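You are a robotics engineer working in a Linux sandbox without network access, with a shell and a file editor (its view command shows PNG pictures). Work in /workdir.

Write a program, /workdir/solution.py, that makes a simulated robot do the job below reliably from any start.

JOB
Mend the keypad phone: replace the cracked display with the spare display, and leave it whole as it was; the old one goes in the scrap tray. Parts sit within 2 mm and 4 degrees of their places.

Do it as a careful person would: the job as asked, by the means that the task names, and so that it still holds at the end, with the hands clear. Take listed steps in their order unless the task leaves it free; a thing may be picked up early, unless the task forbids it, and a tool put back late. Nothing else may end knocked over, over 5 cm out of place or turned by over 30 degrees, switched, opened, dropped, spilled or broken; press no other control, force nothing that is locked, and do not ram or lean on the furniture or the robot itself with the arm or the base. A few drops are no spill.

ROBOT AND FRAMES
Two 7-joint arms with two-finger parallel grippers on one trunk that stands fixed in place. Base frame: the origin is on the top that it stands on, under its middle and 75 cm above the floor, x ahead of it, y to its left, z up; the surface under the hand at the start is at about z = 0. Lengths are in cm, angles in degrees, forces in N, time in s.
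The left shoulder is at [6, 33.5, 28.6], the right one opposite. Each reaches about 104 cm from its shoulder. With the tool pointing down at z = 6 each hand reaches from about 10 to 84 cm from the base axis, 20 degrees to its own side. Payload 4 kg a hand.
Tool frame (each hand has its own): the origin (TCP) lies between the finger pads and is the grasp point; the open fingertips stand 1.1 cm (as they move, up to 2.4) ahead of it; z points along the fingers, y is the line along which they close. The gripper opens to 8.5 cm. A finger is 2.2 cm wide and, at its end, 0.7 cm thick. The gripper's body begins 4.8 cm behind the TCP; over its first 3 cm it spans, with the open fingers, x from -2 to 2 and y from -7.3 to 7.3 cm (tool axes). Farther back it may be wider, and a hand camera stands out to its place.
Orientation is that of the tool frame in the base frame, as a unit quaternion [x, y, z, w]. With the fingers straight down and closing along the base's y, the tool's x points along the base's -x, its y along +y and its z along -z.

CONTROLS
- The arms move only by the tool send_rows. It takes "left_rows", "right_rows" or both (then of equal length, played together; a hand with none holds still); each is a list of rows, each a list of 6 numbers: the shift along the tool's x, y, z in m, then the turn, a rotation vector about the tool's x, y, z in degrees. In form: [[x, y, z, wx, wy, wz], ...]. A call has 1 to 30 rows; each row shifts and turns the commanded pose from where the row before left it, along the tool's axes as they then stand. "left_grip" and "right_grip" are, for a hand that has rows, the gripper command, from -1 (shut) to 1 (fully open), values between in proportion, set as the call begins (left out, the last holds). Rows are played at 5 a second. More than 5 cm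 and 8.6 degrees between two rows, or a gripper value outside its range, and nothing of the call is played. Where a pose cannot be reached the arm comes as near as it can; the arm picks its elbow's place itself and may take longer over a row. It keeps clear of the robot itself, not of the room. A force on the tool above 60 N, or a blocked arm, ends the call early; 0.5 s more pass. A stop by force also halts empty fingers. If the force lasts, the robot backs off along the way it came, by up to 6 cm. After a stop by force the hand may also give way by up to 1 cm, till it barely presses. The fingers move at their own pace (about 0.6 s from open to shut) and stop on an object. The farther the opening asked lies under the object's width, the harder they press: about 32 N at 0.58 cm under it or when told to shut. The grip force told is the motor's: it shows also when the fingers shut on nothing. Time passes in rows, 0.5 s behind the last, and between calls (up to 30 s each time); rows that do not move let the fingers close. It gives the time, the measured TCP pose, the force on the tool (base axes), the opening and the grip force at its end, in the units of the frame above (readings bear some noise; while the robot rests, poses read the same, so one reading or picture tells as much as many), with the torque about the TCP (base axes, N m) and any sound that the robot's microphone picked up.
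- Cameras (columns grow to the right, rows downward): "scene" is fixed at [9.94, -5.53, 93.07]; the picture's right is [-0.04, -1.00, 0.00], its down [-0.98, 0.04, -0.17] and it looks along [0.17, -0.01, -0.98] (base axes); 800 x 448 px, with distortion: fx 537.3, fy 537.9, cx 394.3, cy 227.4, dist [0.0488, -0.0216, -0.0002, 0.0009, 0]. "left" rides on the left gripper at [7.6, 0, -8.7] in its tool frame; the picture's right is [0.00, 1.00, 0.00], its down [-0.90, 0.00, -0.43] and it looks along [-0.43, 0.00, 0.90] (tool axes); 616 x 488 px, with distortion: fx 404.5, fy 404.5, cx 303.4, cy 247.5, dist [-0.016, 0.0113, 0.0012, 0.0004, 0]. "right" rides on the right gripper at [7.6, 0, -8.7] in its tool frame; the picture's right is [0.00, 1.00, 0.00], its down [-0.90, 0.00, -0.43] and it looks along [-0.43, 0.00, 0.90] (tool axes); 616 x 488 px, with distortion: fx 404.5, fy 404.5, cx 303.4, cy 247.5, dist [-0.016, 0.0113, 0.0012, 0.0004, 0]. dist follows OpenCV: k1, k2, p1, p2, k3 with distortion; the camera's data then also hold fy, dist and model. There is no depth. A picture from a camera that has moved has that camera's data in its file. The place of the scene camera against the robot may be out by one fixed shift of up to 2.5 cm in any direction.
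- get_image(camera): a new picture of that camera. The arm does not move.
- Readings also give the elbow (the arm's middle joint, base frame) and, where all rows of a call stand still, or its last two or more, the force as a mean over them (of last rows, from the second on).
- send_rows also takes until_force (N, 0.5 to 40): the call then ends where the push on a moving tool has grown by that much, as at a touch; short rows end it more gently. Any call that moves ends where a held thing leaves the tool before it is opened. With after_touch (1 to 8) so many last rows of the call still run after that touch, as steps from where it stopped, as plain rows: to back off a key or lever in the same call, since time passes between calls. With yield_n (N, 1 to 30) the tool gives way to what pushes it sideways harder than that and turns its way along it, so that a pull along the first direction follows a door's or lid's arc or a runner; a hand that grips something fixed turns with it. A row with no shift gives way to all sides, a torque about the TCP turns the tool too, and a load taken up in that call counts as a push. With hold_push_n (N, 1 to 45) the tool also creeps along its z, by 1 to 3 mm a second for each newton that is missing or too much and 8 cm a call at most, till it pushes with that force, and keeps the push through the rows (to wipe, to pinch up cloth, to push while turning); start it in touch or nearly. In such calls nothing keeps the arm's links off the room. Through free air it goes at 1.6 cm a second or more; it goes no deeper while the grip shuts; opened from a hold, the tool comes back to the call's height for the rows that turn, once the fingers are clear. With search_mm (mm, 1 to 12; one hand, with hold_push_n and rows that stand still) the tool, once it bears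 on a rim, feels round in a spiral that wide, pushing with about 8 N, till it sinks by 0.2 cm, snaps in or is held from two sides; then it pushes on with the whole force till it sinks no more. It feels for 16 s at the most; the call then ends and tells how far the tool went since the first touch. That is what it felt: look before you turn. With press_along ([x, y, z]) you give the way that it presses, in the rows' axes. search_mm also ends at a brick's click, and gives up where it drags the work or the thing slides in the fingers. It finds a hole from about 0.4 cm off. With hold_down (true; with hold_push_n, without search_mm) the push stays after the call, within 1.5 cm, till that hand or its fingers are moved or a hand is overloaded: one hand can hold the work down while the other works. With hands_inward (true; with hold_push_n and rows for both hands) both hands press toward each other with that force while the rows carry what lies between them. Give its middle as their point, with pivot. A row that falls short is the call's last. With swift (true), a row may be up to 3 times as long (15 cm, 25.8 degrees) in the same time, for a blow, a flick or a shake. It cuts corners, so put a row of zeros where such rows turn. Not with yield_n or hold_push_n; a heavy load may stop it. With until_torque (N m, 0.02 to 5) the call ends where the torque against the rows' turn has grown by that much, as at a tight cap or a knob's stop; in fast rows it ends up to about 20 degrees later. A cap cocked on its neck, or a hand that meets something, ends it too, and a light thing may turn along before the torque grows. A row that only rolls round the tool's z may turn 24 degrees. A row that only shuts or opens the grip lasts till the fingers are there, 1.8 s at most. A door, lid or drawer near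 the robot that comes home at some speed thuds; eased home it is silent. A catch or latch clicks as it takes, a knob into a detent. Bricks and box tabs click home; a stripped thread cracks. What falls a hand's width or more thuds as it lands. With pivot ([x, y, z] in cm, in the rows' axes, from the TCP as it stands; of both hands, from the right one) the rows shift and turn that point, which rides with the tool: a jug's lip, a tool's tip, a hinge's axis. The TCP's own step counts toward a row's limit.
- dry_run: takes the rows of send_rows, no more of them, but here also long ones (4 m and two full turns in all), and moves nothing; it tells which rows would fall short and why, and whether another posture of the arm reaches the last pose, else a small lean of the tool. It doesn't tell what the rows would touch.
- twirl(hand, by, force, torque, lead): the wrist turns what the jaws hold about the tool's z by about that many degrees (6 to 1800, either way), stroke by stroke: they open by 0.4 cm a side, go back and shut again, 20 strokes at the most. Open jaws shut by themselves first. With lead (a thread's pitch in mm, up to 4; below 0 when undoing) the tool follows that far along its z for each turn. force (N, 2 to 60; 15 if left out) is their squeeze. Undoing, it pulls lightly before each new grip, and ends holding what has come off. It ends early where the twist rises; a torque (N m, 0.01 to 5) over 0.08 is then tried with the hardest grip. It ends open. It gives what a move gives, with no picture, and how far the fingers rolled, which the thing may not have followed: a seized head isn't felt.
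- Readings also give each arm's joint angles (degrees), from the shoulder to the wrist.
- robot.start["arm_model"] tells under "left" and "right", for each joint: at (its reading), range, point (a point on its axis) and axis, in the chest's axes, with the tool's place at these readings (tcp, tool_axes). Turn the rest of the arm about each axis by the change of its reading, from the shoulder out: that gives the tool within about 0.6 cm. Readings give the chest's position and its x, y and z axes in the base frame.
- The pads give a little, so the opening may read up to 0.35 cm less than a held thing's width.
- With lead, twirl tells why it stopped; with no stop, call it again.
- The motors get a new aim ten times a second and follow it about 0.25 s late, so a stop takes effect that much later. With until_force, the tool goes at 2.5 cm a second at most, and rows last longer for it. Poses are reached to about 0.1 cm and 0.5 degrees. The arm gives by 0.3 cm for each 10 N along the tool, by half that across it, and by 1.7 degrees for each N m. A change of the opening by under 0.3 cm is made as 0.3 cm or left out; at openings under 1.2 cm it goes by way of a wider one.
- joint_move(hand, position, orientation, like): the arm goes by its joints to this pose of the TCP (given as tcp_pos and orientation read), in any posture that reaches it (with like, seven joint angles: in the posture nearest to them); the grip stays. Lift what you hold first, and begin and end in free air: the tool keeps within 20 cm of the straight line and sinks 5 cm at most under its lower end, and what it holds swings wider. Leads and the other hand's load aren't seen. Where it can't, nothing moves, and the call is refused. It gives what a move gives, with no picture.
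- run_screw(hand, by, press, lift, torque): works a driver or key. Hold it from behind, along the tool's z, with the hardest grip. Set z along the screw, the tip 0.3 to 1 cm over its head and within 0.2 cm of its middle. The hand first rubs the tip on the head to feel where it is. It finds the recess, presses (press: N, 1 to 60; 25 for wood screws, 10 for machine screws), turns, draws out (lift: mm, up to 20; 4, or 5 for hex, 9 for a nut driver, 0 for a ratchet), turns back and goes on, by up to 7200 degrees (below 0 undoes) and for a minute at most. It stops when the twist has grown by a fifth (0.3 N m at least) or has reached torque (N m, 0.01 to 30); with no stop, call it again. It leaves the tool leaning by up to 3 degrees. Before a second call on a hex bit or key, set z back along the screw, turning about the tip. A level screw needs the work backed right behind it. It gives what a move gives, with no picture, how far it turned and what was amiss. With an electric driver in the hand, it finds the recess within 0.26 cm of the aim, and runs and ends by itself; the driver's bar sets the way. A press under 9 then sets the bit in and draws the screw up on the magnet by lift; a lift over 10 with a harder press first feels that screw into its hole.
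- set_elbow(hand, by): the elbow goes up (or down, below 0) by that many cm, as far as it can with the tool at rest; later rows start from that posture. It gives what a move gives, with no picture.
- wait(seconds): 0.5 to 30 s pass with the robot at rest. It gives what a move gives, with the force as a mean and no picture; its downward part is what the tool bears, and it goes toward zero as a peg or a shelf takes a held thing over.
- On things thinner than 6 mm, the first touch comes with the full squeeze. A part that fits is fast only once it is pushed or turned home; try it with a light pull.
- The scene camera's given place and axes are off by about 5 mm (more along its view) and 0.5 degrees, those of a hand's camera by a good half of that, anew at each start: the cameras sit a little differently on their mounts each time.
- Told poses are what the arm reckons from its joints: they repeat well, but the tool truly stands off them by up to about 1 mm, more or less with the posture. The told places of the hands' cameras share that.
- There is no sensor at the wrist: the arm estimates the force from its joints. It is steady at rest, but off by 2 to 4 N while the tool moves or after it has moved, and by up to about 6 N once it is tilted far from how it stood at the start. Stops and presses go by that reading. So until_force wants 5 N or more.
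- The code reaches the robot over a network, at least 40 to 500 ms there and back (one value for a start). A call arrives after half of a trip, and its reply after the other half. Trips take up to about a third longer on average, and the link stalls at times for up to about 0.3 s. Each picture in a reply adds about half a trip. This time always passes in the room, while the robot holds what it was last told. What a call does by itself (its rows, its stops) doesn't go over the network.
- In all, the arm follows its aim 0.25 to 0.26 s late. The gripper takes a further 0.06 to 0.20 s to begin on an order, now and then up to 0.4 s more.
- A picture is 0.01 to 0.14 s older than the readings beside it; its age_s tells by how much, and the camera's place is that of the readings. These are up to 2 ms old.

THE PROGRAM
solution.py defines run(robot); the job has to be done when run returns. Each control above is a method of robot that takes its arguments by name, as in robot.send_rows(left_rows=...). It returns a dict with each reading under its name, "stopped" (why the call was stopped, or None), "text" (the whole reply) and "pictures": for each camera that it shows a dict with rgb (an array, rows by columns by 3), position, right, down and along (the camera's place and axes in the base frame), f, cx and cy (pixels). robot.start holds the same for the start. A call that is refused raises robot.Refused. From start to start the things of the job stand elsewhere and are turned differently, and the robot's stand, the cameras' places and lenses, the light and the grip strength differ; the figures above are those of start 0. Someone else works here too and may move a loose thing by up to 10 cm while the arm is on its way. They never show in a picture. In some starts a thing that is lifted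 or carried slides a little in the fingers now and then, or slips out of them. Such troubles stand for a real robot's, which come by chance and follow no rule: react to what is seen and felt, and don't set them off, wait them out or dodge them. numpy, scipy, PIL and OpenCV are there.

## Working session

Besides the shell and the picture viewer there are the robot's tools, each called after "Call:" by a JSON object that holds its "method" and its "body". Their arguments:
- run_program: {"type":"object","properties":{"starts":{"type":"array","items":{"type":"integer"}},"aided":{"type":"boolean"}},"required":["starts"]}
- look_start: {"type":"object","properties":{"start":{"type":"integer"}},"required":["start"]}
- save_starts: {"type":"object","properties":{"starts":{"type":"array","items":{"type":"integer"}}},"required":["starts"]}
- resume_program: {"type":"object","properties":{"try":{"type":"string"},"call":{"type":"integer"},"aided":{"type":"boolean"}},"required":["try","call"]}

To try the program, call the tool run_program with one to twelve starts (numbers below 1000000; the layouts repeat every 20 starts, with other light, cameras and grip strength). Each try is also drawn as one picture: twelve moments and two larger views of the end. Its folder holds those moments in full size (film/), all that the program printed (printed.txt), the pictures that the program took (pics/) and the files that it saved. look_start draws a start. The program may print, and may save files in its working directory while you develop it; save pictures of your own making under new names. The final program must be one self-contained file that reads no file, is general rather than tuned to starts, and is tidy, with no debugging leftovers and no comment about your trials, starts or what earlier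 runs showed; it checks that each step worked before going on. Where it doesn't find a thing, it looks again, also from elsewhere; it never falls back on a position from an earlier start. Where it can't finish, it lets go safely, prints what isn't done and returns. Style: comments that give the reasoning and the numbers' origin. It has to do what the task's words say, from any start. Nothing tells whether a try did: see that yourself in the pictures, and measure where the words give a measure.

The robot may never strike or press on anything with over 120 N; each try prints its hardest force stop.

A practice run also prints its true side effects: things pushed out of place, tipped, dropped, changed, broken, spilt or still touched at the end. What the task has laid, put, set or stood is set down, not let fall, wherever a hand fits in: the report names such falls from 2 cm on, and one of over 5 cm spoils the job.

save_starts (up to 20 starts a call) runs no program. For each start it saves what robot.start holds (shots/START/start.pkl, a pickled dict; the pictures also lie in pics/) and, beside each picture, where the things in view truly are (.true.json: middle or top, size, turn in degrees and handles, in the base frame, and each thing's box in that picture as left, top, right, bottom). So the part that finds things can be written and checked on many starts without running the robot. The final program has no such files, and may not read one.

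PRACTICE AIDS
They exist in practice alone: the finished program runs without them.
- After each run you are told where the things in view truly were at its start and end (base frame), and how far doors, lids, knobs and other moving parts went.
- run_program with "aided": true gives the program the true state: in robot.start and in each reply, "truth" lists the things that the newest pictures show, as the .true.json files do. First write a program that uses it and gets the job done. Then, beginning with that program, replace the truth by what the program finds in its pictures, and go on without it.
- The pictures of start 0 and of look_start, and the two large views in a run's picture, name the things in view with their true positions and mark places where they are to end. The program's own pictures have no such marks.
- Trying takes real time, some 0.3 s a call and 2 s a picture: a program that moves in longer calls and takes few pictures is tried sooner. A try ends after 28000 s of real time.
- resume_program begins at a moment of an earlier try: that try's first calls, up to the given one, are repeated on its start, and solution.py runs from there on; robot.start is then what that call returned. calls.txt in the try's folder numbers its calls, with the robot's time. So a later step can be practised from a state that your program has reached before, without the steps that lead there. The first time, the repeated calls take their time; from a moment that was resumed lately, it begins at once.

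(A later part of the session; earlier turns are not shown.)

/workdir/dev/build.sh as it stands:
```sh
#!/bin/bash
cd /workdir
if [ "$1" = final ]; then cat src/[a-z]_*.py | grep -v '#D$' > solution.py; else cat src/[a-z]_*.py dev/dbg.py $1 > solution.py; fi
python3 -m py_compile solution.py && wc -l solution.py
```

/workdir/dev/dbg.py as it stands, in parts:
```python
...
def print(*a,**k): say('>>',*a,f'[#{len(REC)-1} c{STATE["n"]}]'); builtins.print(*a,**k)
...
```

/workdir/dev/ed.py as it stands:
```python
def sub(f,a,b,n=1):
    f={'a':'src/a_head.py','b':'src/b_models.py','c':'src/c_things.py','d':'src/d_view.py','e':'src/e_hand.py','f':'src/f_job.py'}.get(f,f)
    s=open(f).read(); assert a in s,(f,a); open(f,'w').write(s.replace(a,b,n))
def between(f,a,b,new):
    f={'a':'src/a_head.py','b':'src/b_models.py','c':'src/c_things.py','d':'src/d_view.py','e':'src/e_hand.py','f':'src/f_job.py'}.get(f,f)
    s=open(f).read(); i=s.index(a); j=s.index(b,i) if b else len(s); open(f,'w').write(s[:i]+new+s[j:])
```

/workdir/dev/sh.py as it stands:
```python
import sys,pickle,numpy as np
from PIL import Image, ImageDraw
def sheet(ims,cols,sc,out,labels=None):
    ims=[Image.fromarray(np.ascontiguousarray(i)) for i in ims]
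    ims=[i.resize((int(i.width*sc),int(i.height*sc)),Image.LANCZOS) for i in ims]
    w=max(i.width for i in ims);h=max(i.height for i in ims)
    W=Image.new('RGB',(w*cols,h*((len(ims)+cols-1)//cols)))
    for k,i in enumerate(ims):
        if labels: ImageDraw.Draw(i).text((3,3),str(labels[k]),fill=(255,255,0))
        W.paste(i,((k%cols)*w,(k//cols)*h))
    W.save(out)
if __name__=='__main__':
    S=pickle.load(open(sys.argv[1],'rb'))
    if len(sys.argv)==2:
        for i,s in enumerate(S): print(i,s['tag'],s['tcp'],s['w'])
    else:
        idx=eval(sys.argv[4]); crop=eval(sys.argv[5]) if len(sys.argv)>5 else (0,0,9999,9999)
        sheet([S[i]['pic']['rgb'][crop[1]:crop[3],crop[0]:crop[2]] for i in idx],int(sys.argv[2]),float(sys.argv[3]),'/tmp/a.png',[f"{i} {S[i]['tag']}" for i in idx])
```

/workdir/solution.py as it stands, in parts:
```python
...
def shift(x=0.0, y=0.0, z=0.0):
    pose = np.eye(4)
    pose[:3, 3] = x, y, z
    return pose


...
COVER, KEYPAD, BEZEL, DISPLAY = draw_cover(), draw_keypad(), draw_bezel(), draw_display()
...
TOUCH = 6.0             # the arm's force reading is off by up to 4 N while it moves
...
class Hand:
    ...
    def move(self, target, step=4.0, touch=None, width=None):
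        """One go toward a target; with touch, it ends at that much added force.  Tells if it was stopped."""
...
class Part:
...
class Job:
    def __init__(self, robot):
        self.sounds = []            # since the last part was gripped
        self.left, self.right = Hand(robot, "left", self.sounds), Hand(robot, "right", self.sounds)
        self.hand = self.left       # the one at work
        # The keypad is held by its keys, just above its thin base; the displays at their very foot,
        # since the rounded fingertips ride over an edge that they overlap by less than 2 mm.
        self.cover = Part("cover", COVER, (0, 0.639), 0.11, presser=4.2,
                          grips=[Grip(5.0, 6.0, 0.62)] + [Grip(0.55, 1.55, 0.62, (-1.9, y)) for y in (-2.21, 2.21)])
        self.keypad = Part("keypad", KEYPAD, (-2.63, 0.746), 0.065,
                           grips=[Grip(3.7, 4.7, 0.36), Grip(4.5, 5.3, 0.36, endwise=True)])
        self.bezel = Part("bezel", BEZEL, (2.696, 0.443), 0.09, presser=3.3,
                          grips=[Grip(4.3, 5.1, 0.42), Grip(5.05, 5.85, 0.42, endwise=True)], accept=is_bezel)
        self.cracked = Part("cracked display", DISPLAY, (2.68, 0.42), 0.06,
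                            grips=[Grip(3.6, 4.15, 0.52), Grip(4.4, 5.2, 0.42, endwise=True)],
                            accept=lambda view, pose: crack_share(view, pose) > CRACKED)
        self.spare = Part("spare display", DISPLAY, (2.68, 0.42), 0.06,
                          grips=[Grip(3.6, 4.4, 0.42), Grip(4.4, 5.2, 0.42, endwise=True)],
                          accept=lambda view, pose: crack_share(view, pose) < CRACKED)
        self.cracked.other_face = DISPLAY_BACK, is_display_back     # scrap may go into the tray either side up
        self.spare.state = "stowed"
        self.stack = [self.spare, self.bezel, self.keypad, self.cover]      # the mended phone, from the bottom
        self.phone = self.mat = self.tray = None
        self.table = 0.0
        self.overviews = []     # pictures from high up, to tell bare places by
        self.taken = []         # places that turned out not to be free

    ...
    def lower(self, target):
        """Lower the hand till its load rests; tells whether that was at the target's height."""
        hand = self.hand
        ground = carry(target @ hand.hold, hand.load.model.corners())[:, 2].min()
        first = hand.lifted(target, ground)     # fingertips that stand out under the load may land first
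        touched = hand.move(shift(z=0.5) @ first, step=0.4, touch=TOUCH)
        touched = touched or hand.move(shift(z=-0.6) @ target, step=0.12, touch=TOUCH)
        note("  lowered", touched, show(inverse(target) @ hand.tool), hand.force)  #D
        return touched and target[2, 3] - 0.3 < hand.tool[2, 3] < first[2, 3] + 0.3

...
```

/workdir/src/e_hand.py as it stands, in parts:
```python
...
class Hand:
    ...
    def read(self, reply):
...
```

```bash
cd /workdir && cat src/a_head.py src/e_hand.py
```

```text
"""Mend the keypad phone: swap its cracked display for the spare one.

The phone is a stack: display, bezel (snaps on; its tongue lies under the
keypad), keypad, cover (snaps on).  The parts come off from the top and wait on
the parts mat, the cracked display goes into the scrap tray, and the stack is
built up again on the spare.

The seats leave only about 0.6 mm of play, far less than the cameras' errors.  So
every part has a drawn model that is fitted to the hand camera's picture, and a
part is steered onto its seat by where it and the phone lie in the same picture.

Lengths are in cm, angles in degrees, forces in N; a pose is a 4 x 4 matrix.
"""
from contextlib import suppress

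import cv2
import numpy as np
from scipy.spatial.transform import Rotation


# ------------------------------------------------------------------ poses

def shift(x=0.0, y=0.0, z=0.0):
    pose = np.eye(4)
    pose[:3, 3] = x, y, z
    return pose


def turn(x=0.0, y=0.0, z=0.0):
    """A turn about the origin, given as a rotation vector."""
    pose = np.eye(4)
    pose[:3, :3] = Rotation.from_rotvec([x, y, z], degrees=True).as_matrix()
    return pose


def inverse(pose):
    return np.linalg.inv(pose)


def carry(pose, points):
    return np.asarray(points, float) @ pose[:3, :3].T + pose[:3, 3]


def angles(pose):
    return Rotation.from_matrix(pose[:3, :3]).as_rotvec(degrees=True)


def yaw_of(pose):
    return np.degrees(np.arctan2(-pose[0, 1], pose[1, 1]))


def tilt_of(pose):
    return np.degrees(np.arccos(np.clip(abs(pose[2, 2]), 0, 1)))


def levelled(pose):
    return shift(*pose[:3, 3]) @ turn(z=yaw_of(pose))


def outline(pose, half_x, half_y):
    """A rectangle round a pose, as seen from above."""
    corners = [(half_x, half_y, 0), (half_x, -half_y, 0), (-half_x, -half_y, 0), (-half_x, half_y, 0)]
    return carry(pose, corners)[:, :2].astype(np.float32)


def overlap(outline_a, outline_b):
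    return cv2.intersectConvexConvex(outline_a, outline_b)[0] > 0


def ramp(value, low, high):
    return np.clip((value - low) / (high - low), 0, 1)


# ------------------------------------------------------------------ the hand

class Trouble(Exception):
    """A step went wrong; another attempt may put it right."""


DOWN = turn(y=180)      # fingers straight down, closing along y, the camera on the robot's side
OPEN = 8.5
TOUCH = 6.0             # the arm's force reading is off by up to 4 N while it moves
ELBOW_OUT = [-50, 35, -90, 115, 35, 70, 130]    # the right arm's joints in a posture that reaches the whole work


def tip_reach(width):
    """How far the fingertips stand ahead of the TCP at an opening (measured by touching the table)."""
    return np.interp(width, [0, 2, 3.6, 4.2, 5, 6, 7, OPEN], [2.44, 2.44, 2.32, 2.25, 2.11, 1.92, 1.66, 1.1])


def apart(a, b):
    """The distance and the angle between two poses."""
    between = inverse(a) @ b
    return np.linalg.norm(between[:3, 3]), np.linalg.norm(angles(between))


class Hand:
    def __init__(self, robot, side, sounds):
        self.robot, self.side = robot, side
        self.sounds = sounds    # what the microphone picks up during its moves goes onto this list
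        self.outward = 1 if side == "left" else -1
        self.shoulder = np.array([6.0, 33.5 * self.outward])
        self.load = None        # the part that it holds
        self.grip = None        # the way it took that part
        self.hold = None        # and the part's pose in the tool frame
        self.read(robot.start)
        self.aim = self.tool    # the commanded pose, from which the next rows go on
        self.mount = inverse(self.tool) @ View(robot.start["pictures"][side]).camera
        self.calibrated = False
        self.depth_fix = 0.0    # its grips go that much deeper: the camera's height may still be 1 mm off

    def read(self, reply):
        self.tool = shift(*reply[self.side + "_tcp_pos"])
        self.tool[:3, :3] = Rotation.from_quat(reply[self.side + "_orientation"]).as_matrix()
        self.width = reply[self.side + "_grip_width"]
        self.squeeze = reply[self.side + "_finger_force"]
        self.force = np.array(reply[self.side + "_ft_force"])  #D
        self.sounds += [line for line in reply["text"].splitlines() if line.startswith("heard")]
        self.stopped = reply["stopped"] or ""
        if self.stopped:
            self.aim = self.tool
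        if self.load and not self.grips():
            part, self.load = self.load, None
            part.pose, part.sure = self.tool @ self.hold, False
            raise Trouble(f"the {part.name} slipped out of the fingers")

    def grips(self):
        """Empty fingers close on to the opening asked, and stop pressing."""
        return self.squeeze > 5 and self.width > self.grip.width - 0.4

    def send(self, rows, **options):
        try:
            self.read(self.robot.send_rows(**{self.side + "_rows": rows}, **options))
        except self.robot.Refused as refusal:
            raise Trouble(f"a move was refused: {refusal}")

    def rows(self, target, step):
        """A straight way to a target; a row may go 5 cm and 8.6 degrees."""
        way = inverse(self.aim) @ target
        distance, angle = apart(self.aim, target)
        count = max(1, int(np.ceil(distance / step)), int(np.ceil(angle / 8)))
        spin = angles(way) / count
        return [[*map(float, carry(turn(*(-i * spin)), way[:3, 3]) / count / 100), *map(float, spin)]
                for i in range(count)]

    def move(self, target, step=4.0, touch=None, width=None):
        """One go toward a target; with touch, it ends at that much added force.  Tells if it was stopped."""
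        options = {} if touch is None else {"until_force": touch}
        if width is not None:
            options[self.side + "_grip"] = 2 * width / OPEN - 1
        dbg = show(inverse(self.aim) @ target)  #D
        rows, self.aim = self.rows(target, step), target
        for first in range(0, len(rows), 30):
            self.send(rows[first:first + 30], **options)
            note("      mv", dbg, "err", show(inverse(target) @ self.tool), self.force, "STOP" * bool(self.stopped))  #D
            if self.stopped:
                note("    stopped:", self.stopped[-70:], self.tool[:3, 3], self.force) if "as much" not in self.stopped else 0  #D
                return True
        # The arm ends up to 0.6 mm and 0.25 degrees off its aim, differently each time; correcting
        # all of that would only make it hunt.  Where it ends far off, the aim has been set back to it.
        distance, angle = apart(target, self.tool)
        way, share = inverse(target) @ self.tool, 1.0 if distance > 0.2 or angle > 1 else 0.3
        self.aim = target @ shift(*(share * way[:3, 3])) @ turn(*(share * angles(way)))
        return False

    def go(self, target, step=4.0, within=0.3, width=None):
        """Move through free air and make sure of arriving."""
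        for _ in range(4):
            stopped = self.move(target, step, width=width)
            distance, angle = apart(self.tool, target)
            if distance < within and angle < 2:
                return
            if stopped and "left the tool" not in self.stopped:
                break
        if distance > 0.4 or angle > 2:
            raise Trouble(f"the hand ended {distance:.1f} cm and {angle:.0f} degrees short of its aim")

    def set_width(self, width):
        self.send([[0.0] * 6], **{self.side + "_grip": 2 * width / OPEN - 1})

    def out_of_ring(self, pose, nearest, farthest):
        """The level way by which a pose lies outside a ring round the shoulder."""
        way = pose[:2, 3] - self.shoulder
        return way * (1 - np.clip(np.linalg.norm(way), nearest, farthest) / np.linalg.norm(way))

    def in_ring(self, pose):
        """Upright and near the table, the hand gets to within 23 to 69.5 of its shoulder; 1 is kept in hand."""
        return not self.out_of_ring(pose, 24, 68.5).any()

    def reaches(self, target):
        try:
            return "every row" in self.robot.dry_run(**{self.side + "_rows": self.rows(target, 4.0)[:30]})["text"]
        except self.robot.Refused:
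            return False

    def lifted(self, pose, floor, width=OPEN):
        """A tool pose, raised as far as needed for the fingertips and the load to be above a floor."""
        width = min(width, self.width)
        points = block((-1.1, 1.1), (-width / 2 - 0.7, width / 2 + 0.7), [tip_reach(width)])
        if self.load:
            points = np.vstack([points, carry(self.hold, self.load.model.corners())])
        return shift(z=max(0.0, floor - carry(pose, points)[:, 2].min())) @ pose

    def rise(self, floor, width=OPEN, step=4.0):
        above = self.lifted(self.tool, floor, width)
        if apart(self.tool, above)[0] > 0.15:
            self.go(above, step)

    def travel(self, target, floor, width=None):
        """Up, then across to a target (or to above it), keeping over a floor; the opening changes on the way."""
        narrowest = OPEN if width is None else width
        self.rise(floor, narrowest)
        self.go(self.lifted(target, floor, narrowest), width=width)

    def enter(self):
        """To a place high over the work, from where the way to either is clear of the own shoulder."""
        self.go(shift(30, 10 * self.outward, 28) @ DOWN, within=1)

    def park(self):
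        """The arms don't avoid each other, so the idle one waits far out on its own side."""
        place = shift(28, 52 * self.outward, 38) @ turn(z=40 * self.outward) @ DOWN
        self.go(place, within=1)
        if self.side == "right":    # it may stand with its elbow in and its wrist wound up, with little way left
            with suppress(self.robot.Refused):
                self.read(self.robot.joint_move(hand=self.side, position=place[:3, 3].tolist(), like=ELBOW_OUT,
                                                orientation=Rotation.from_matrix(place[:3, :3]).as_quat().tolist()))
                self.aim = self.tool

    def look(self):
        picture = self.robot.get_image(camera=self.side)["pictures"][self.side]
        view = View(picture, self.tool @ self.mount)
        tip, half = tip_reach(self.width), self.width / 2
        for side in (-1, 1):        # the pads, and the links behind them
            view.hide(carry(self.tool, block((-1.13, 1.13), side * (half + np.array([0, 0.8])), (tip, tip - 3.8))))
            view.hide(carry(self.tool, np.vstack([
                block((-0.8, 0.8), side * (half + np.array([0.3, 1.6])), [tip - 1]),
                block((-1.7, 1.1), side * (half + np.array([0.3, 3.2])), [tip - 6])])))
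        note(view=view, hand=self)  #D
        return view

    def seen_mount(self, view):
        """The camera sits up to 9 mm off its told place.  A picture of the open fingers tells where."""
        view = View(view.picture, view.camera)
        fit = Fit(view, FINGERS, self.tool, (0.5, 0.5, 0.5, 0.6, 0.3, 0.6), (36, 24, 16, 10, 6, 4, 3, 2))
        note("  calibrate", show(inverse(self.tool) @ fit.pose), round(fit.match, 2))  #D
        return inverse(fit.pose) @ view.camera if fit.match > 0.4 else None
```

```bash
cd /workdir && grep -n -E "STEP|CHECK|TOUCH|on phone|first heights" runs/049_start182/log.txt | sed -n 1,90p | cut -c1-170; cat dev/endcheck.py | head -60
```

```text
1:STEP find the phone, the mat and the tray [call 0 t 0]
26:STEP take off the cover [call 23 t 57.9]
31:  on phone [-0.029 -0.     0.034 -0.012  0.148 -0.015] phone [28.897 -5.007  1.974 -0.089 -0.015 -0.127]
32:  first heights [0.05  0.049 0.02  0.019]
53:STEP take off the keypad [call 41 t 84.3]
59:  on phone [-0.009  0.     0.027 -0.228 -0.121 -0.12 ] phone [28.863 -5.047  1.95  -0.171  0.012 -0.112]
60:  first heights [0.03  0.013 0.041 0.024]
80:STEP take off the bezel [call 60 t 113.3]
85:  on phone [ 0.    -0.002 -0.004  0.106 -0.303  0.006] phone [28.844 -5.046  1.933  0.019  0.082 -0.168]
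86:  first heights [-0.021 -0.013  0.006  0.013]
107:STEP put the cracked display in the scrap tray [call 78 t 139.8]
118:  on phone [-0.028  0.022 -0.008 -0.18   0.14  -0.025] phone [28.859 -5.068  1.978 -0.039  0.045 -0.161]
119:  first heights [ 0.003 -0.008 -0.008 -0.019]
141:STEP fit the spare display [call 101 t 179.8]
157:  on phone [ 0.067 -0.085  1.489 -0.156 -0.343  0.115] phone [28.854 -5.073  1.937  0.008  0.024 -0.177]
162:  on phone [-0.06  -0.031  0.655  0.213  0.147  0.032] phone [28.846 -5.051  1.943  0.002  0.034 -0.097]
168:  on phone [ 0.037 -0.064  0.176 -0.029 -0.053  0.043] phone [28.852 -5.006  1.956  0.031  0.09  -0.081]
169:  TOUCH spare display 0.065 [0.175 0.174 0.179 0.178] True
175:  on phone [-0.031  0.086  0.206 -0.02  -0.043 -0.007] phone [28.86  -5.007  1.955  0.027  0.094 -0.049]
176:  TOUCH spare display 0.086 [0.205 0.204 0.209 0.207] True
182:  on phone [-0.014 -0.089  0.157 -0.382 -0.107 -0.031] phone [28.858 -5.013  1.932  0.017  0.05  -0.047]
183:  TOUCH spare display 0.091 [0.164 0.14  0.173 0.149] True
189:  on phone [ 0.06   0.057  0.226  0.528  0.064 -0.07 ] phone [28.844 -4.997  1.958 -0.004  0.109 -0.119]
190:  TOUCH spare display 0.062 [0.212 0.245 0.207 0.24 ] True
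196:  on phone [-0.065  0.058  0.217  0.138  0.008 -0.046] phone [28.861 -4.983  1.947 -0.003  0.078 -0.125]
197:  TOUCH spare display 0.066 [0.213 0.222 0.212 0.221] True
203:  on phone [ 0.021 -0.061  0.179 -0.327 -0.006 -0.096] phone [28.878 -4.956  1.962 -0.011  0.04   0.027]
204:  TOUCH spare display 0.064 [0.189 0.168 0.189 0.169] True
210:  on phone [-0.008 -0.009 -0.002  0.167  0.125  0.05 ] phone [28.838 -4.995  1.96   0.038  0.078 -0.047]
211:  CHECK spare display 0.011 [-0.006  0.016 -0.004  0.017]
212:STEP fit the bezel [call 135 t 232.3]
228:  on phone [-0.032 -0.059  1.406  0.122  0.584  0.085] phone [28.818 -4.942  1.881  0.016  0.004 -0.074]
233:  on phone [-0.03   0.053  0.716  0.268  0.117  0.167] phone [28.852 -4.952  1.931  0.015  0.067  0.039]
239:  on phone [-0.027  0.009  0.13  -0.131  0.104  0.242] phone [28.865 -4.971  1.949 -0.011  0.034 -0.08 ]
240:  TOUCH bezel 0.036 [0.14  0.13  0.13  0.121] True
249:  on phone [-0.003 -0.002 -0.005  0.085 -0.249  0.43 ] phone [28.878 -5.     1.963  0.028  0.095 -0.12 ]
250:  CHECK bezel 0.021 [ 0.002  0.    -0.003 -0.005]
251:STEP fit the keypad [call 155 t 263.6]
268:  on phone [-0.057  0.031  1.333 -0.402  0.373 -0.172] phone [28.859 -5.     1.899 -0.085  0.049  0.174]
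273:  on phone [-0.028  0.096  0.615 -0.012 -0.296 -0.171] phone [28.874 -5.06   1.947 -0.025  0.058  0.202]
279:  on phone [-0.055 -0.022  0.091 -0.078  0.323 -0.258] phone [28.928 -5.069  1.975 -0.067  0.107  0.284]
280:  TOUCH keypad 0.064 [0.109 0.103 0.079 0.073] True
286:  on phone [-0.032 -0.007  0.141 -0.027 -0.106  0.239] phone [28.931 -5.061  1.938 -0.061  0.042  0.253]
287:  TOUCH keypad 0.041 [0.137 0.135 0.147 0.145] True
293:  on phone [ 0.018 -0.003  0.011 -0.304 -0.031 -0.205] phone [28.946 -5.014  1.982 -0.032  0.163  0.234]
294:  CHECK keypad 0.026 [-0.01  -0.015 -0.018 -0.023]
295:STEP fit the cover [call 178 t 297.2]
311:  on phone [-0.039  0.049  1.598  0.068 -0.304 -0.212] phone [28.93  -5.05   1.957 -0.156  0.292  0.267]
316:  on phone [-0.027  0.066  0.685  0.045 -0.163 -0.115] phone [28.94  -5.029  1.979 -0.18   0.267  0.283]
322:  on phone [-0.     0.011  0.146  0.029  0.071 -0.065] phone [28.924 -5.015  1.977 -0.165 -0.029  0.205]
323:  TOUCH cover 0.018 [0.152 0.155 0.138 0.14 ] True
332:  on phone [-0.009  0.005  0.029  0.291  0.309  0.   ] phone [28.932 -5.037  1.971 -0.139 -0.005  0.091]
333:  CHECK cover 0.009 [-0.002  0.024 -0.035 -0.009]
# usage: endcheck.py RUN  -> cover and keypad, last picture against first close picture (mm)
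exec(open('/workdir/dev/use.py').read())
import json
def vw(p):
    d=json.load(open(p[:-4]+'.json')); d['rgb']=cv2.imread(p)[:,:,::-1].copy(); return View(d)
def meas(p):
    v=vw(p); c=v.camera
    g=shift(c[0,3]+7.6,c[1,3],2.55)
    C=find(v,COVER,g,2.0,10)
    if C is None: return None
    K=Fit(v,KEYPAD,C@shift(-2.63,0,0.107),LOOSE,(4,3,2,2))
    return C,K.pose,K.match
for r in sorted(glob.glob(f'/workdir/runs/{sys.argv[1]}_*')):
    ps=sorted(glob.glob(r+'/pics/*_left.png'),key=lambda p:int(os.path.basename(p).split('_')[0]))
    last=meas(ps[-1]); cl=np.array(json.load(open(ps[-1][:-4]+'.json'))['position'])
    first=None
    for p in ps[1:25]:
        if np.linalg.norm(np.array(json.load(open(p[:-4]+'.json'))['position'])-cl)<.6:
            first=meas(p); break
    if first is None or last is None: print(r,'?'); continue
    hz=lambda T,m: carry(T,m.corners()[1::2])[:,2]
    print(r[-8:],'cover dz',(10*(hz(last[0],COVER)-hz(first[0],COVER))).round(1),'keypad dz',(10*(hz(last[1],KEYPAD)-hz(first[1],KEYPAD))).round(1),'keypad dxy',(10*((inverse(last[0])@last[1])[:2,3]-(inverse(first[0])@first[1])[:2,3])).round(1),round(last[2],2))
```

```bash
cd /workdir && cat > /tmp/kst.py <<'E'
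import glob,re,numpy as np
rows=[]
for f in sorted(glob.glob('runs/0[3-9]*/log.txt')):
    L=open(f).read().splitlines()
    last=None
    for i,l in enumerate(L):
        if 'TOUCH keypad' in l:
            m=re.search(r'on phone \[([^\]]*)\]',L[i-1])
            if m: last=np.array(m.group(1).split(),float)
        if 'CHECK keypad' in l and last is not None:
            m=re.search(r'on phone \[([^\]]*)\]',L[i-1]); h=re.search(r'\[([^\]]*)\]',l)
            if m and h:
                c=np.array(m.group(1).split(),float); hh=np.array(h.group(1).split(),float)
                rows.append((f.split('/')[1],last[0],last[1],c[0],c[1],hh.max(),hh[:2].mean(),hh[2:].mean()))
            last=None
print(len(rows))
a=np.array([r[1:] for r in rows])
print('touch x pct',np.percentile(a[:,0],[0,5,25,50,75,95,100]).round(3))
print('check x pct',np.percentile(a[:,2],[0,5,25,50,75,95,100]).round(3))
print('proud pct',np.percentile(a[:,4],[0,5,25,50,75,95,100]).round(3))
for r in rows:
    if r[5]>0.045: print(r[0],np.round(r[1:],3))
for lo,hi in [(-1,-.04),(-.04,-.02),(-.02,0),(0,.02),(.02,.04),(.04,1)]:
    s=(a[:,0]>=lo)&(a[:,0]<hi)
    if s.any(): print(lo,hi,s.sum(),'check x',a[s,2].mean().round(3),'proud mean/max',a[s,4].mean().round(3),a[s,4].max().round(3))
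E
python3 /tmp/kst.py
```

```text
80
touch x pct [-0.038 -0.036 -0.018 -0.006  0.009  0.019  0.026]
check x pct [-0.033 -0.018  0.002  0.018  0.03   0.047  0.089]
proud pct [-0.018 -0.01   0.     0.008  0.016  0.042  0.094]
032_start111 [ 0.026 -0.021  0.089 -0.003  0.094 -0.021  0.094]
039_start133 [ 0.002 -0.021  0.024 -0.027  0.064  0.012  0.06 ]
047_start104 [-0.036 -0.032 -0.021 -0.014  0.052  0.048  0.017]
-0.04 -0.02 18 check x 0.002 proud mean/max 0.009 0.052
-0.02 0 30 check x 0.016 proud mean/max 0.008 0.04
0 0.02 28 check x 0.024 proud mean/max 0.011 0.064
0.02 0.04 4 check x 0.044 proud mean/max 0.034 0.094
```

```bash
cd /workdir && cat > /tmp/e.py <<'E'
exec(open('dev/ed.py').read())
sub('f','''        touched = touched or hand.move(shift(z=-0.6) @ target, step=0.12, touch=TOUCH)''',
'''        # Stretched out, the arm gives by about 0.5 before it feels the touch.
        touched = touched or hand.move(shift(z=-1.0) @ target, step=0.12, touch=TOUCH)''')
sub('f','''        self.keypad = Part("keypad", KEYPAD, (-2.63, 0.746), 0.065,''',
'''        # The keypad is aimed 0.15 mm short of its seat's middle: the bezel, which has play too, may be in its way.
        self.keypad = Part("keypad", KEYPAD, (-2.645, 0.746), 0.065,''')
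E
python3 /tmp/e.py && grep -n "2\.63" src/*.py; dev/build.sh final && awk 'length>120' solution.py; grep -n -E 'note\(|#D|dbg' solution.py; cp solution.py dev/final_050.py; diff dev/final_048.py solution.py
```

```text
src/c_things.py:119:        fingers.edge((-1.1, y + 0.03 * side, -2.632), (-1.1, y + 0.3 * side, -2.632), (-1, 0, -1), "dark")
1279 solution.py
783c783,784
<         self.keypad = Part("keypad", KEYPAD, (-2.63, 0.746), 0.065,
---
>         # The keypad is aimed 0.15 mm short of its seat's middle: the bezel, which has play too, may be in its way.
>         self.keypad = Part("keypad", KEYPAD, (-2.645, 0.746), 0.065,
1064c1065,1066
<         touched = touched or hand.move(shift(z=-0.6) @ target, step=0.12, touch=TOUCH)
---
>         # Stretched out, the arm gives by about 0.5 before it feels the touch.
>         touched = touched or hand.move(shift(z=-1.0) @ target, step=0.12, touch=TOUCH)
```

Call:
{"method": "run_program", "body": {"starts": [191,192,193,194,195,196,197,198,199,200,201,202]}}

```text
start 191: the program ran to its end; ended at 371 s after 239 calls; force stops 0; side effects: none; picture: runs/050_start191/film.png
truly, at the start (base frame, cm): spare display middle [17.6, 5.0, 1.3], turned -103.0 degrees; keypad middle [21.2, -10.0, 2.3], turned -90.0 degrees; display bezel middle [26.3, -10.0, 2.2], turned -90.0 degrees; phone cover middle [23.8, -10.0, 2.2], turned -90.0 degrees; cracked display middle [26.5, -10.0, 2.2], turned -90.0 degrees; scrap top [27.2, -23.9, 0.4], turned -115.0 degrees; leaflet middle [51.9, -1.1, 13.3], turned -91.0 degrees; scrap tray middle [27.2, -23.9, 1.1], turned -115.0 degrees; parts mat middle [23.9, 8.2, 0.6], turned -103.0 degrees
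truly, at the end (base frame, cm): spare display middle [26.6, -10.0, 2.2], turned -90.0 degrees; keypad middle [21.3, -10.0, 2.3], turned -90.0 degrees; display bezel middle [26.3, -10.0, 2.2], turned -90.0 degrees; phone cover middle [23.8, -10.0, 2.2], turned -90.0 degrees; cracked display middle [27.4, -24.0, 0.6], turned -125.0 degrees; scrap top [27.2, -23.9, 0.4], turned -115.0 degrees; parts mat middle [23.9, 8.2, 0.6], turned -103.0 degrees; leaflet middle [51.9, -1.1, 13.3], turned -91.0 degrees; keypad phone middle [23.8, -10.0, 1.5], turned -90.0 degrees; shield can middle [39.5, 42.2, 1.2], turned -90.0 degrees; scrap tray middle [27.2, -23.9, 1.1], turned -115.0 degrees
take off the keypad: the keypad slipped out of the fingers
fit the keypad: the keypad is not down on its seat
The phone is whole again with the spare display, and the cracked one is in the scrap tray.

start 192: the program ran to its end; ended at 268 s after 183 calls; force stops 0; side effects: none; picture: runs/050_start192/film.png
truly, at the start (base frame, cm): spare display middle [24.3, 8.2, 1.3], turned -78.0 degrees; keypad middle [26.2, -5.0, 2.3], turned -90.0 degrees; display bezel middle [31.3, -5.0, 2.2], turned -90.0 degrees; phone cover middle [28.8, -5.0, 2.2], turned -90.0 degrees; cracked display middle [31.5, -5.0, 2.2], turned -90.0 degrees; scrap top [24.2, -19.3, 0.4], turned -115.0 degrees; leaflet middle [56.2, -7.3, 13.3], turned -87.0 degrees; scrap tray middle [24.2, -19.3, 1.1], turned -115.0 degrees; parts mat middle [28.7, 13.8, 0.6], turned -78.0 degrees; keypad phone middle [28.8, -5.0, 1.5], turned -90.0 degrees
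truly, at the end (base frame, cm): spare display middle [31.5, -5.0, 2.2], turned -90.0 degrees; keypad middle [26.3, -5.0, 2.3], turned -90.0 degrees; display bezel middle [31.3, -5.0, 2.2], turned -90.0 degrees; phone cover middle [28.8, -5.0, 2.2], turned -90.0 degrees; cracked display middle [24.3, -19.4, 0.6], turned -126.0 degrees; scrap top [24.2, -19.3, 0.4], turned -115.0 degrees; parts mat middle [28.7, 13.8, 0.6], turned -78.0 degrees; keypad phone middle [28.8, -5.0, 1.5], turned -90.0 degrees; leaflet middle [56.2, -7.3, 13.3], turned -87.0 degrees; scrap tray middle [24.2, -19.3, 1.1], turned -115.0 degrees
The phone is whole again with the spare display, and the cracked one is in the scrap tray.

start 193: the program ran to its end; ended at 274 s after 211 calls; force stops 0; side effects: none; picture: runs/050_start193/film.png
truly, at the start (base frame, cm): spare display middle [15.1, 6.7, 1.3], turned -70.0 degrees; keypad middle [21.2, -5.0, 2.3], turned -90.0 degrees; display bezel middle [26.3, -5.0, 2.2], turned -90.0 degrees; phone cover middle [23.8, -5.0, 2.2], turned -90.0 degrees; cracked display middle [26.5, -5.0, 2.2], turned -90.0 degrees; scrap top [13.5, -17.5, 0.4], turned -80.0 degrees; leaflet middle [52.7, -0.7, 13.3], turned -92.0 degrees; keypad phone middle [23.8, -5.0, 1.5], turned -90.0 degrees; parts mat middle [18.7, 12.7, 0.6], turned -70.0 degrees
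truly, at the end (base frame, cm): spare display middle [26.5, -5.0, 2.2], turned -90.0 degrees; keypad middle [21.2, -5.0, 2.3], turned -90.0 degrees; display bezel middle [26.2, -5.0, 2.2], turned -90.0 degrees; phone cover middle [23.8, -5.0, 2.2], turned -90.0 degrees; cracked display middle [13.6, -17.7, 0.6], turned -130.0 degrees; scrap top [13.5, -17.6, 0.4], turned -80.0 degrees; parts mat middle [18.7, 12.7, 0.6], turned -70.0 degrees; keypad phone middle [23.8, -5.0, 1.5], turned -90.0 degrees; leaflet middle [52.7, -0.7, 13.3], turned -92.0 degrees; scrap tray middle [13.5, -17.6, 1.1], turned -80.0 degrees
fit the keypad: the keypad is not down on its seat
The phone is whole again with the spare display, and the cracked one is in the scrap tray.

start 194: the program ran to its end; ended at 295 s after 203 calls; force stops 0; side effects: none; picture: runs/050_start194/film.png
truly, at the start (base frame, cm): spare display middle [22.2, 7.4, 1.3], turned -97.0 degrees; keypad middle [26.2, -5.0, 2.3], turned -90.0 degrees; display bezel middle [31.3, -5.0, 2.2], turned -90.0 degrees; phone cover middle [28.8, -5.0, 2.2], turned -90.0 degrees; cracked display middle [31.5, -5.0, 2.2], turned -90.0 degrees; scrap top [21.9, -22.9, 0.4], turned -100.0 degrees; leaflet middle [56.2, -8.4, 13.3], turned -91.0 degrees; parts mat middle [28.2, 11.2, 0.6], turned -97.0 degrees; keypad phone middle [28.8, -5.0, 1.5], turned -90.0 degrees; scrap tray middle [21.9, -22.9, 1.1], turned -100.0 degrees
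truly, at the end (base frame, cm): spare display middle [31.5, -5.0, 2.2], turned -90.0 degrees; keypad middle [26.3, -5.0, 2.3], turned -90.0 degrees; display bezel middle [31.3, -5.0, 2.2], turned -90.0 degrees; phone cover middle [28.8, -5.0, 2.2], turned -90.0 degrees; cracked display middle [22.0, -22.9, 0.6], turned -127.0 degrees; scrap top [21.9, -22.9, 0.4], turned -100.0 degrees; parts mat middle [28.2, 11.2, 0.6], turned -97.0 degrees; keypad phone middle [28.8, -5.0, 1.5], turned -90.0 degrees; leaflet middle [56.2, -8.4, 13.3], turned -91.0 degrees; scrap tray middle [21.9, -22.9, 1.1], turned -100.0 degrees
fit the cover: the cover slipped out of the fingers
The phone is whole again with the spare display, and the cracked one is in the scrap tray.

start 195: the program ran to its end; ended at 287 s after 194 calls; force stops 0; side effects: none; picture: runs/050_start195/film.png
truly, at the start (base frame, cm): spare display middle [25.1, 12.0, 1.3], turned -95.0 degrees; keypad middle [26.2, -5.0, 2.3], turned -90.0 degrees; display bezel middle [31.3, -5.0, 2.2], turned -90.0 degrees; phone cover middle [28.8, -5.0, 2.2], turned -90.0 degrees; cracked display middle [31.5, -5.0, 2.2], turned -90.0 degrees; scrap top [35.6, -27.4, 0.4], turned -114.0 degrees; leaflet middle [57.2, -15.4, 13.3], turned -85.0 degrees; parts mat middle [31.0, 16.0, 0.6], turned -95.0 degrees; scrap tray middle [35.6, -27.4, 1.1], turned -114.0 degrees; keypad phone middle [28.8, -5.0, 1.5], turned -90.0 degrees
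truly, at the end (base frame, cm): spare display middle [31.6, -5.0, 2.2], turned -90.0 degrees; keypad middle [26.3, -5.0, 2.3], turned -90.0 degrees; display bezel middle [31.3, -5.0, 2.2], turned -90.0 degrees; phone cover middle [28.8, -5.0, 2.2], turned -90.0 degrees; cracked display middle [35.7, -27.6, 0.6], turned -122.0 degrees; scrap top [35.6, -27.4, 0.4], turned -114.0 degrees; parts mat middle [31.0, 16.0, 0.6], turned -95.0 degrees; keypad phone middle [28.8, -5.0, 1.5], turned -90.0 degrees; leaflet middle [57.2, -15.4, 13.3], turned -85.0 degrees
The phone is whole again with the spare display, and the cracked one is in the scrap tray.

start 196: the program ran to its end; ended at 316 s after 199 calls; force stops 0; side effects: none; picture: runs/050_start196/film.png
truly, at the start (base frame, cm): spare display middle [28.6, 11.5, 1.3], turned -90.0 degrees; keypad middle [26.2, -5.0, 2.3], turned -90.0 degrees; display bezel middle [31.3, -5.0, 2.2], turned -90.0 degrees; phone cover middle [28.8, -5.0, 2.2], turned -90.0 degrees; cracked display middle [31.5, -5.0, 2.2], turned -90.0 degrees; scrap top [33.6, -24.5, 0.4], turned -101.0 degrees; parts mat middle [34.1, 15.9, 0.6], turned -90.0 degrees; leaflet middle [59.6, -14.0, 13.3], turned -93.0 degrees; scrap tray middle [33.6, -24.5, 1.1], turned -101.0 degrees
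truly, at the end (base frame, cm): spare display middle [31.6, -5.0, 2.2], turned -90.0 degrees; keypad middle [26.3, -5.0, 2.4], turned -90.0 degrees; display bezel middle [31.3, -5.0, 2.2], turned -90.0 degrees; phone cover middle [28.8, -5.0, 2.2], turned -90.0 degrees; cracked display middle [33.7, -24.6, 0.6], turned -123.0 degrees; scrap top [33.6, -24.5, 0.4], turned -101.0 degrees; parts mat middle [34.1, 15.9, 0.6], turned -90.0 degrees; keypad phone middle [28.8, -5.0, 1.5], turned -90.0 degrees; leaflet middle [59.6, -14.0, 13.3], turned -93.0 degrees; scrap tray middle [33.6, -24.5, 1.1], turned -101.0 degrees
The phone is whole again with the spare display, and the cracked one is in the scrap tray.

start 197: the program ran to its end; ended at 296 s after 189 calls; force stops 0; side effects: none; picture: runs/050_start197/film.png
truly, at the start (base frame, cm): spare display middle [27.2, 11.0, 1.3], turned -106.0 degrees; keypad middle [26.2, -5.0, 2.3], turned -90.0 degrees; display bezel middle [31.3, -5.0, 2.2], turned -90.0 degrees; phone cover middle [28.8, -5.0, 2.2], turned -90.0 degrees; cracked display middle [31.5, -5.0, 2.2], turned -90.0 degrees; scrap top [23.2, -27.5, 0.4], turned -69.0 degrees; leaflet middle [58.1, -10.1, 13.3], turned -87.0 degrees; parts mat middle [33.7, 13.9, 0.6], turned -106.0 degrees; keypad phone middle [28.8, -5.0, 1.5], turned -90.0 degrees; scrap tray middle [23.2, -27.5, 1.1], turned -69.0 degrees
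truly, at the end (base frame, cm): spare display middle [31.6, -5.0, 2.2], turned -90.0 degrees; keypad middle [26.3, -5.0, 2.3], turned -90.0 degrees; display bezel middle [31.3, -5.0, 2.2], turned -90.0 degrees; phone cover middle [28.8, -5.0, 2.2], turned -90.0 degrees; cracked display middle [23.4, -27.6, 0.6], turned -127.0 degrees; scrap top [23.2, -27.5, 0.4], turned -69.0 degrees; parts mat middle [33.7, 13.9, 0.6], turned -106.0 degrees; keypad phone middle [28.8, -5.0, 1.5], turned -90.0 degrees; leaflet middle [58.1, -10.1, 13.3], turned -87.0 degrees; scrap tray middle [23.2, -27.5, 1.1], turned -69.0 degrees
The phone is whole again with the spare display, and the cracked one is in the scrap tray.

start 198: the program ran to its end; ended at 278 s after 194 calls; force stops 0; side effects: none; picture: runs/050_start198/film.png
truly, at the start (base frame, cm): spare display middle [21.6, 10.6, 1.3], turned -81.0 degrees; keypad middle [26.2, -5.0, 2.3], turned -90.0 degrees; display bezel middle [31.3, -5.0, 2.2], turned -90.0 degrees; phone cover middle [28.8, -5.0, 2.2], turned -90.0 degrees; cracked display middle [31.5, -5.0, 2.2], turned -90.0 degrees; scrap top [21.8, -25.4, 0.4], turned -72.0 degrees; leaflet middle [57.6, 0.2, 13.3], turned -85.0 degrees; parts mat middle [26.3, 15.9, 0.6], turned -81.0 degrees; scrap tray middle [21.8, -25.4, 1.1], turned -72.0 degrees; keypad phone middle [28.8, -5.0, 1.5], turned -90.0 degrees; shield can middle [44.5, 47.2, 1.2], turned -90.0 degrees
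truly, at the end (base frame, cm): spare display middle [31.5, -5.0, 2.2], turned -90.0 degrees; keypad middle [26.2, -5.0, 2.3], turned -90.0 degrees; display bezel middle [31.2, -5.0, 2.2], turned -90.0 degrees; phone cover middle [28.8, -5.0, 2.2], turned -90.0 degrees; cracked display middle [21.8, -25.5, 0.6], turned -127.0 degrees; scrap top [21.8, -25.5, 0.4], turned -72.0 degrees; parts mat middle [26.3, 15.9, 0.6], turned -81.0 degrees; keypad phone middle [28.8, -5.0, 1.5], turned -90.0 degrees; leaflet middle [57.6, 0.2, 13.3], turned -85.0 degrees
The phone is whole again with the spare display, and the cracked one is in the scrap tray.

start 199: the program ran to its end; ended at 365 s after 245 calls; force stops 0; side effects: none; picture: runs/050_start199/film.png
truly, at the start (base frame, cm): spare display middle [19.6, 8.9, 1.3], turned -123.0 degrees; keypad middle [26.2, -10.0, 2.3], turned -90.0 degrees; display bezel middle [31.3, -10.0, 2.2], turned -90.0 degrees; phone cover middle [28.8, -10.0, 2.2], turned -90.0 degrees; cracked display middle [31.5, -10.0, 2.2], turned -90.0 degrees; scrap top [32.0, -31.3, 0.4], turned -126.0 degrees; leaflet middle [56.4, -1.6, 13.3], turned -90.0 degrees; keypad phone middle [28.8, -10.0, 1.5], turned -90.0 degrees; parts mat middle [26.6, 9.6, 0.6], turned -123.0 degrees; scrap tray middle [32.0, -31.3, 1.1], turned -126.0 degrees
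truly, at the end (base frame, cm): spare display middle [31.5, -10.0, 2.2], turned -90.0 degrees; keypad middle [26.3, -10.0, 2.3], turned -90.0 degrees; display bezel middle [31.3, -10.0, 2.2], turned -90.0 degrees; phone cover middle [28.8, -10.0, 2.2], turned -90.0 degrees; cracked display middle [32.2, -31.5, 0.6], turned -124.0 degrees; scrap top [32.0, -31.3, 0.4], turned -126.0 degrees; parts mat middle [26.6, 9.6, 0.6], turned -123.0 degrees; keypad phone middle [28.8, -10.0, 1.5], turned -90.0 degrees; leaflet middle [56.4, -1.6, 13.3], turned -90.0 degrees; scrap tray middle [32.0, -31.3, 1.1], turned -126.0 degrees; shield can middle [44.5, 42.2, 1.2], turned -90.0 degrees
take off the cover: the cover slipped out of the fingers
fit the spare display: the spare display slipped out of the fingers
fit the keypad: the keypad is not down on its seat
The phone is whole again with the spare display, and the cracked one is in the scrap tray.

start 200: the program ran to its end; ended at 259 s after 189 calls; force stops 0; side effects: none; picture: runs/050_start200/film.png
truly, at the start (base frame, cm): spare display middle [26.5, 11.3, 1.3], turned -86.0 degrees; keypad middle [26.2, -5.0, 2.3], turned -90.0 degrees; display bezel middle [31.3, -5.0, 2.2], turned -90.0 degrees; phone cover middle [28.8, -5.0, 2.2], turned -90.0 degrees; cracked display middle [31.5, -5.0, 2.2], turned -90.0 degrees; scrap top [27.6, -21.6, 0.4], turned -90.0 degrees; leaflet middle [57.3, -4.9, 13.3], turned -97.0 degrees; parts mat middle [31.6, 16.2, 0.6], turned -86.0 degrees; keypad phone middle [28.8, -5.0, 1.5], turned -90.0 degrees; scrap tray middle [27.6, -21.6, 1.1], turned -90.0 degrees
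truly, at the end (base frame, cm): spare display middle [31.5, -5.0, 2.2], turned -90.0 degrees; keypad middle [26.3, -5.0, 2.3], turned -90.0 degrees; display bezel middle [31.3, -5.0, 2.2], turned -90.0 degrees; phone cover middle [28.8, -5.0, 2.2], turned -90.0 degrees; cracked display middle [27.8, -21.6, 0.6], turned -124.0 degrees; scrap top [27.6, -21.6, 0.4], turned -90.0 degrees; parts mat middle [31.6, 16.2, 0.6], turned -86.0 degrees; keypad phone middle [28.8, -5.0, 1.5], turned -90.0 degrees; leaflet middle [57.3, -4.9, 13.3], turned -97.0 degrees; scrap tray middle [27.6, -21.6, 1.1], turned -90.0 degrees
The phone is whole again with the spare display, and the cracked one is in the scrap tray.

start 201: the program ran to its end; ended at 386 s after 262 calls; force stops 0; side effects: none; picture: runs/050_start201/film.png
truly, at the start (base frame, cm): spare display middle [21.8, 12.2, 1.3], turned -85.0 degrees; keypad middle [26.2, -5.0, 2.3], turned -90.0 degrees; display bezel middle [31.3, -5.0, 2.2], turned -90.0 degrees; phone cover middle [28.8, -5.0, 2.2], turned -90.0 degrees; cracked display middle [31.5, -5.0, 2.2], turned -90.0 degrees; scrap top [25.2, -22.2, 0.4], turned -66.0 degrees; leaflet middle [55.9, -4.3, 13.3], turned -85.0 degrees; parts mat middle [26.9, 17.1, 0.6], turned -85.0 degrees; keypad phone middle [28.8, -5.0, 1.5], turned -90.0 degrees; shield can middle [44.5, 47.2, 1.2], turned -90.0 degrees; scrap tray middle [25.2, -22.2, 1.1], turned -66.0 degrees
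truly, at the end (base frame, cm): spare display middle [31.5, -5.0, 2.2], turned -90.0 degrees; keypad middle [26.3, -5.0, 2.3], turned -90.0 degrees; display bezel middle [31.3, -5.0, 2.2], turned -90.0 degrees; phone cover middle [28.8, -5.0, 2.2], turned -90.0 degrees; cracked display middle [25.3, -22.3, 0.6], turned -125.0 degrees; scrap top [25.2, -22.2, 0.4], turned -66.0 degrees; parts mat middle [26.9, 17.1, 0.6], turned -85.0 degrees; keypad phone middle [28.8, -5.0, 1.5], turned -90.0 degrees; leaflet middle [55.9, -4.3, 13.3], turned -85.0 degrees; scrap tray middle [25.2, -22.2, 1.1], turned -66.0 degrees
take off the keypad: the keypad slipped out of the fingers
put the cracked display in the scrap tray: the cracked display slipped out of the fingers
fit the spare display: the spare display slipped out of the fingers
fit the bezel: the bezel slipped out of the fingers
The phone is whole again with the spare display, and the cracked one is in the scrap tray.

start 202: the program ran to its end; ended at 308 s after 190 calls; force stops 0; side effects: none; picture: runs/050_start202/film.png
truly, at the start (base frame, cm): spare display middle [33.1, 9.1, 1.3], turned -69.0 degrees; keypad middle [26.2, -5.0, 2.3], turned -90.0 degrees; display bezel middle [31.3, -5.0, 2.2], turned -90.0 degrees; phone cover middle [28.8, -5.0, 2.2], turned -90.0 degrees; cracked display middle [31.5, -5.0, 2.2], turned -90.0 degrees; scrap top [23.1, -17.0, 0.4], turned -87.0 degrees; parts mat middle [36.6, 15.3, 0.6], turned -69.0 degrees; leaflet middle [60.5, -11.3, 13.3], turned -91.0 degrees; keypad phone middle [28.8, -5.0, 1.5], turned -90.0 degrees; scrap tray middle [23.1, -17.0, 1.1], turned -87.0 degrees
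truly, at the end (base frame, cm): spare display middle [31.4, -5.1, 2.2], turned -90.0 degrees; keypad middle [26.2, -5.1, 2.4], turned -90.0 degrees; display bezel middle [31.2, -5.0, 2.2], turned -90.0 degrees; phone cover middle [28.8, -5.0, 2.2], turned -90.0 degrees; cracked display middle [23.1, -17.1, 0.6], turned -125.0 degrees; scrap top [23.1, -17.0, 0.4], turned -87.0 degrees; parts mat middle [36.6, 15.3, 0.6], turned -69.0 degrees; keypad phone middle [28.8, -5.0, 1.5], turned -90.0 degrees; scrap tray middle [23.1, -17.0, 1.1], turned -87.0 degrees; leaflet middle [60.5, -11.3, 13.3], turned -91.0 degrees
The phone is whole again with the spare display, and the cracked one is in the scrap tray.
```

```bash
cd /workdir && python3 dev/endcheck.py 050; cat dev/use.py; tail -62 runs/050_start193/calls.txt | cut -c1-150 | head -48; ls runs/050_start193/pics | tail -30 | tr '\n' ' '
```

```text
start191 cover dz [ 0.1 -0.1  0.2 -0. ] keypad dz [0.1 0.1 0.  0. ] keypad dxy [ 0.4 -0. ] 0.83
start192 cover dz [ 0.3  0.4 -0.   0. ] keypad dz [0.1 0.2 0.1 0.2] keypad dxy [-0. -0.] 0.81
start193 cover dz [-0.3 -0.2 -0.3 -0.2] keypad dz [-0.2 -0.3 -0.3 -0.4] keypad dxy [-0.1 -0.1] 0.63
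start194 cover dz [0.3 0.4 0.1 0.2] keypad dz [0.2 0.2 0.1 0.1] keypad dxy [ 0.1 -0.1] 0.77
start195 cover dz [0.2 0.2 0.2 0.2] keypad dz [0.1 0.3 0.1 0.2] keypad dxy [ 0.2 -0.3] 0.78
start196 cover dz [0.3 0.4 0.  0.1] keypad dz [0.1 0.  0.1 0. ] keypad dxy [ 0.3 -0. ] 0.84
start197 cover dz [-0.1  0.  -0.1 -0. ] keypad dz [-0.1 -0.1 -0.1 -0. ] keypad dxy [0.1 0. ] 0.79
start198 cover dz [-0.2 -0.2 -0.1 -0.1] keypad dz [-0.   0.  -0.1 -0. ] keypad dxy [-0.  -0.2] 0.76
start199 cover dz [0.2 0.1 0.4 0.3] keypad dz [0.2 0.1 0.1 0. ] keypad dxy [ 0.5 -0.2] 0.81
start200 cover dz [ 0.6  0.8 -0.1  0.1] keypad dz [0.1 0.2 0.3 0.3] keypad dxy [-0.1 -0.1] 0.74
start201 cover dz [0.2 0.2 0.2 0.2] keypad dz [-0.1 -0.  -0.2 -0.1] keypad dxy [ 0.6 -0.2] 0.82
start202 cover dz [ 0.2  0.3 -0.1  0. ] keypad dz [ 0.   0.1 -0.   0. ] keypad dxy [ 0.1 -0.2] 0.74
import sys,os,pickle,glob
sys.path.insert(0,'/workdir/dev')
for f in sorted(glob.glob('/workdir/src/[a-z]_*.py')): exec(compile(open(f).read(),f,'exec'))
from sh import sheet
np.set_printoptions(precision=3,suppress=True,linewidth=200)
def load(r): return pickle.load(open(glob.glob(f'/workdir/runs/{r}*/shots.pkl')[0],'rb'))
def tool_of(s):
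    T=shift(*s['tcp']); T[:3,:3]=s['R']; return T
def show(T): return np.r_[T[:3,3],angles(T)].round(3)
def overlay(view,items,sc=3,pad=25,crop=True):
    im=cv2.resize(view.picture['rgb'],None,fx=sc,fy=sc,interpolation=cv2.INTER_CUBIC); fr=cv2.resize(view.free,None,fx=sc,fy=sc,interpolation=cv2.INTER_NEAREST)
    im[fr<.5]=(im[fr<.5]*.7+np.array([0,0,70])).astype(np.uint8); allp=[]
    for m,T in items:
        if len(m.edges):
            pl,w,f,c=match_edges(view,m,T,2); px=view.project(carry(T,pl)); miss=(px*w).sum(1)-f
            for p,mm,cc in zip(px,miss,c): cv2.circle(im,tuple(((p+.5)*sc-.5).round().astype(int)),1+(sc>2),(0,255,255) if abs(mm)<.8 and cc>.1 else (255,0,255),-1)
            allp.append(px)
        if len(m.spots):
            px=view.project(carry(T,m.spots[:,:3])); allp.append(px)
            for p in px: cv2.circle(im,tuple(((p+.5)*sc-.5).round().astype(int)),2,(0,0,255),-1)
    if crop and allp:
        a=np.vstack(allp)
        if len(a):
            lo=np.maximum(a.min(0)-pad,0).astype(int)*sc; hi=(a.max(0)+pad).astype(int)*sc; im=im[lo[1]:hi[1],lo[0]:hi[0]]
    return im
LASTF=[]
def note(*a,**k):
    if 'fits' in k: LASTF[:]=k['fits']
def hide_fingers(v,T,w):
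    tip=float(np.interp(w,[0,2,3.6,4.2,5,6,7,8.5],[2.44,2.44,2.32,2.25,2.11,1.92,1.66,1.1])); h=w/2
    for sd in (-1,1):
        v.hide(carry(T,block((-1.15,1.15),(sd*(h-.03),sd*(h+.8)),(tip+.03,tip-3.8))))
        v.hide(carry(T,np.vstack([block((-1.0,1.0),(sd*(h+.3),sd*(h+1.7)),[tip-1]),block((-1.9,1.9),(sd*(h+.3),sd*(h+4)),[tip-6])])))
def rec(r):
    R=pickle.load(open(glob.glob(f'/workdir/runs/{r}*/rec.pkl')[0],'rb')); return R
def rview(e):
    v=View(e['pic'],e['camera']); h,w=v.free.shape
    v.free=np.unpackbits(e['free'])[:h*w].reshape(h,w).astype(np.float32); return v
def model_of(n):
    return globals()[n] if n!='PHONE' else draw_board(True)
150 198.8 s send_rows
151 200.8 s send_rows
152 201.8 s send_rows
153 203.4 s send_rows
154 204.2 s send_rows
155 204.3 s get_image
156 205.9 s send_rows
157 206.0 s get_image
158 207.7 s send_rows
159 207.8 s get_image
160 209.3 s send_rows
161 211.6 s send_rows
162 211.7 s get_image
163 213.4 s send_rows
164 216.0 s send_rows
165 216.1 s get_image
166 217.9 s send_rows
167 218.7 s send_rows
168 219.5 s send_rows
169 219.6 s get_image
170 221.6 s send_rows
171 221.7 s get_image
172 223.4 s send_rows
173 225.4 s send_rows
174 226.9 s send_rows
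175 228.5 s send_rows
176 229.3 s send_rows
177 229.4 s get_image
178 230.6 s send_rows
179 230.7 s get_image
180 232.4 s send_rows
181 232.5 s get_image
182 234.0 s send_rows
183 236.6 s send_rows
184 236.7 s get_image
185 238.4 s send_rows
186 239.2 s send_rows
187 240.0 s send_rows
188 240.1 s get_image
189 242.5 s send_rows
190 242.6 s get_image
191 247.6 s send_rows
192 249.9 s send_rows
193 251.2 s send_rows
194 252.8 s send_rows
195 253.6 s send_rows
196 253.7 s get_image
197 255.6 s send_rows
190_left.json 190_left.png 193_left.json 193_left.png 197_left.json 197_left.png 200_left.json 200_left.png 206_left.json 206_left.png 208_left.json 208_left.png 210_left.json 210_left.png 214_left.json 214_left.png 218_left.json 218_left.png 220_left.json 220_left.png 227_left.json 227_left.png 229_left.json 229_left.png 231_left.json 231_left.png 235_left.json 235_left.png 241_left.json 241_left.png 
```

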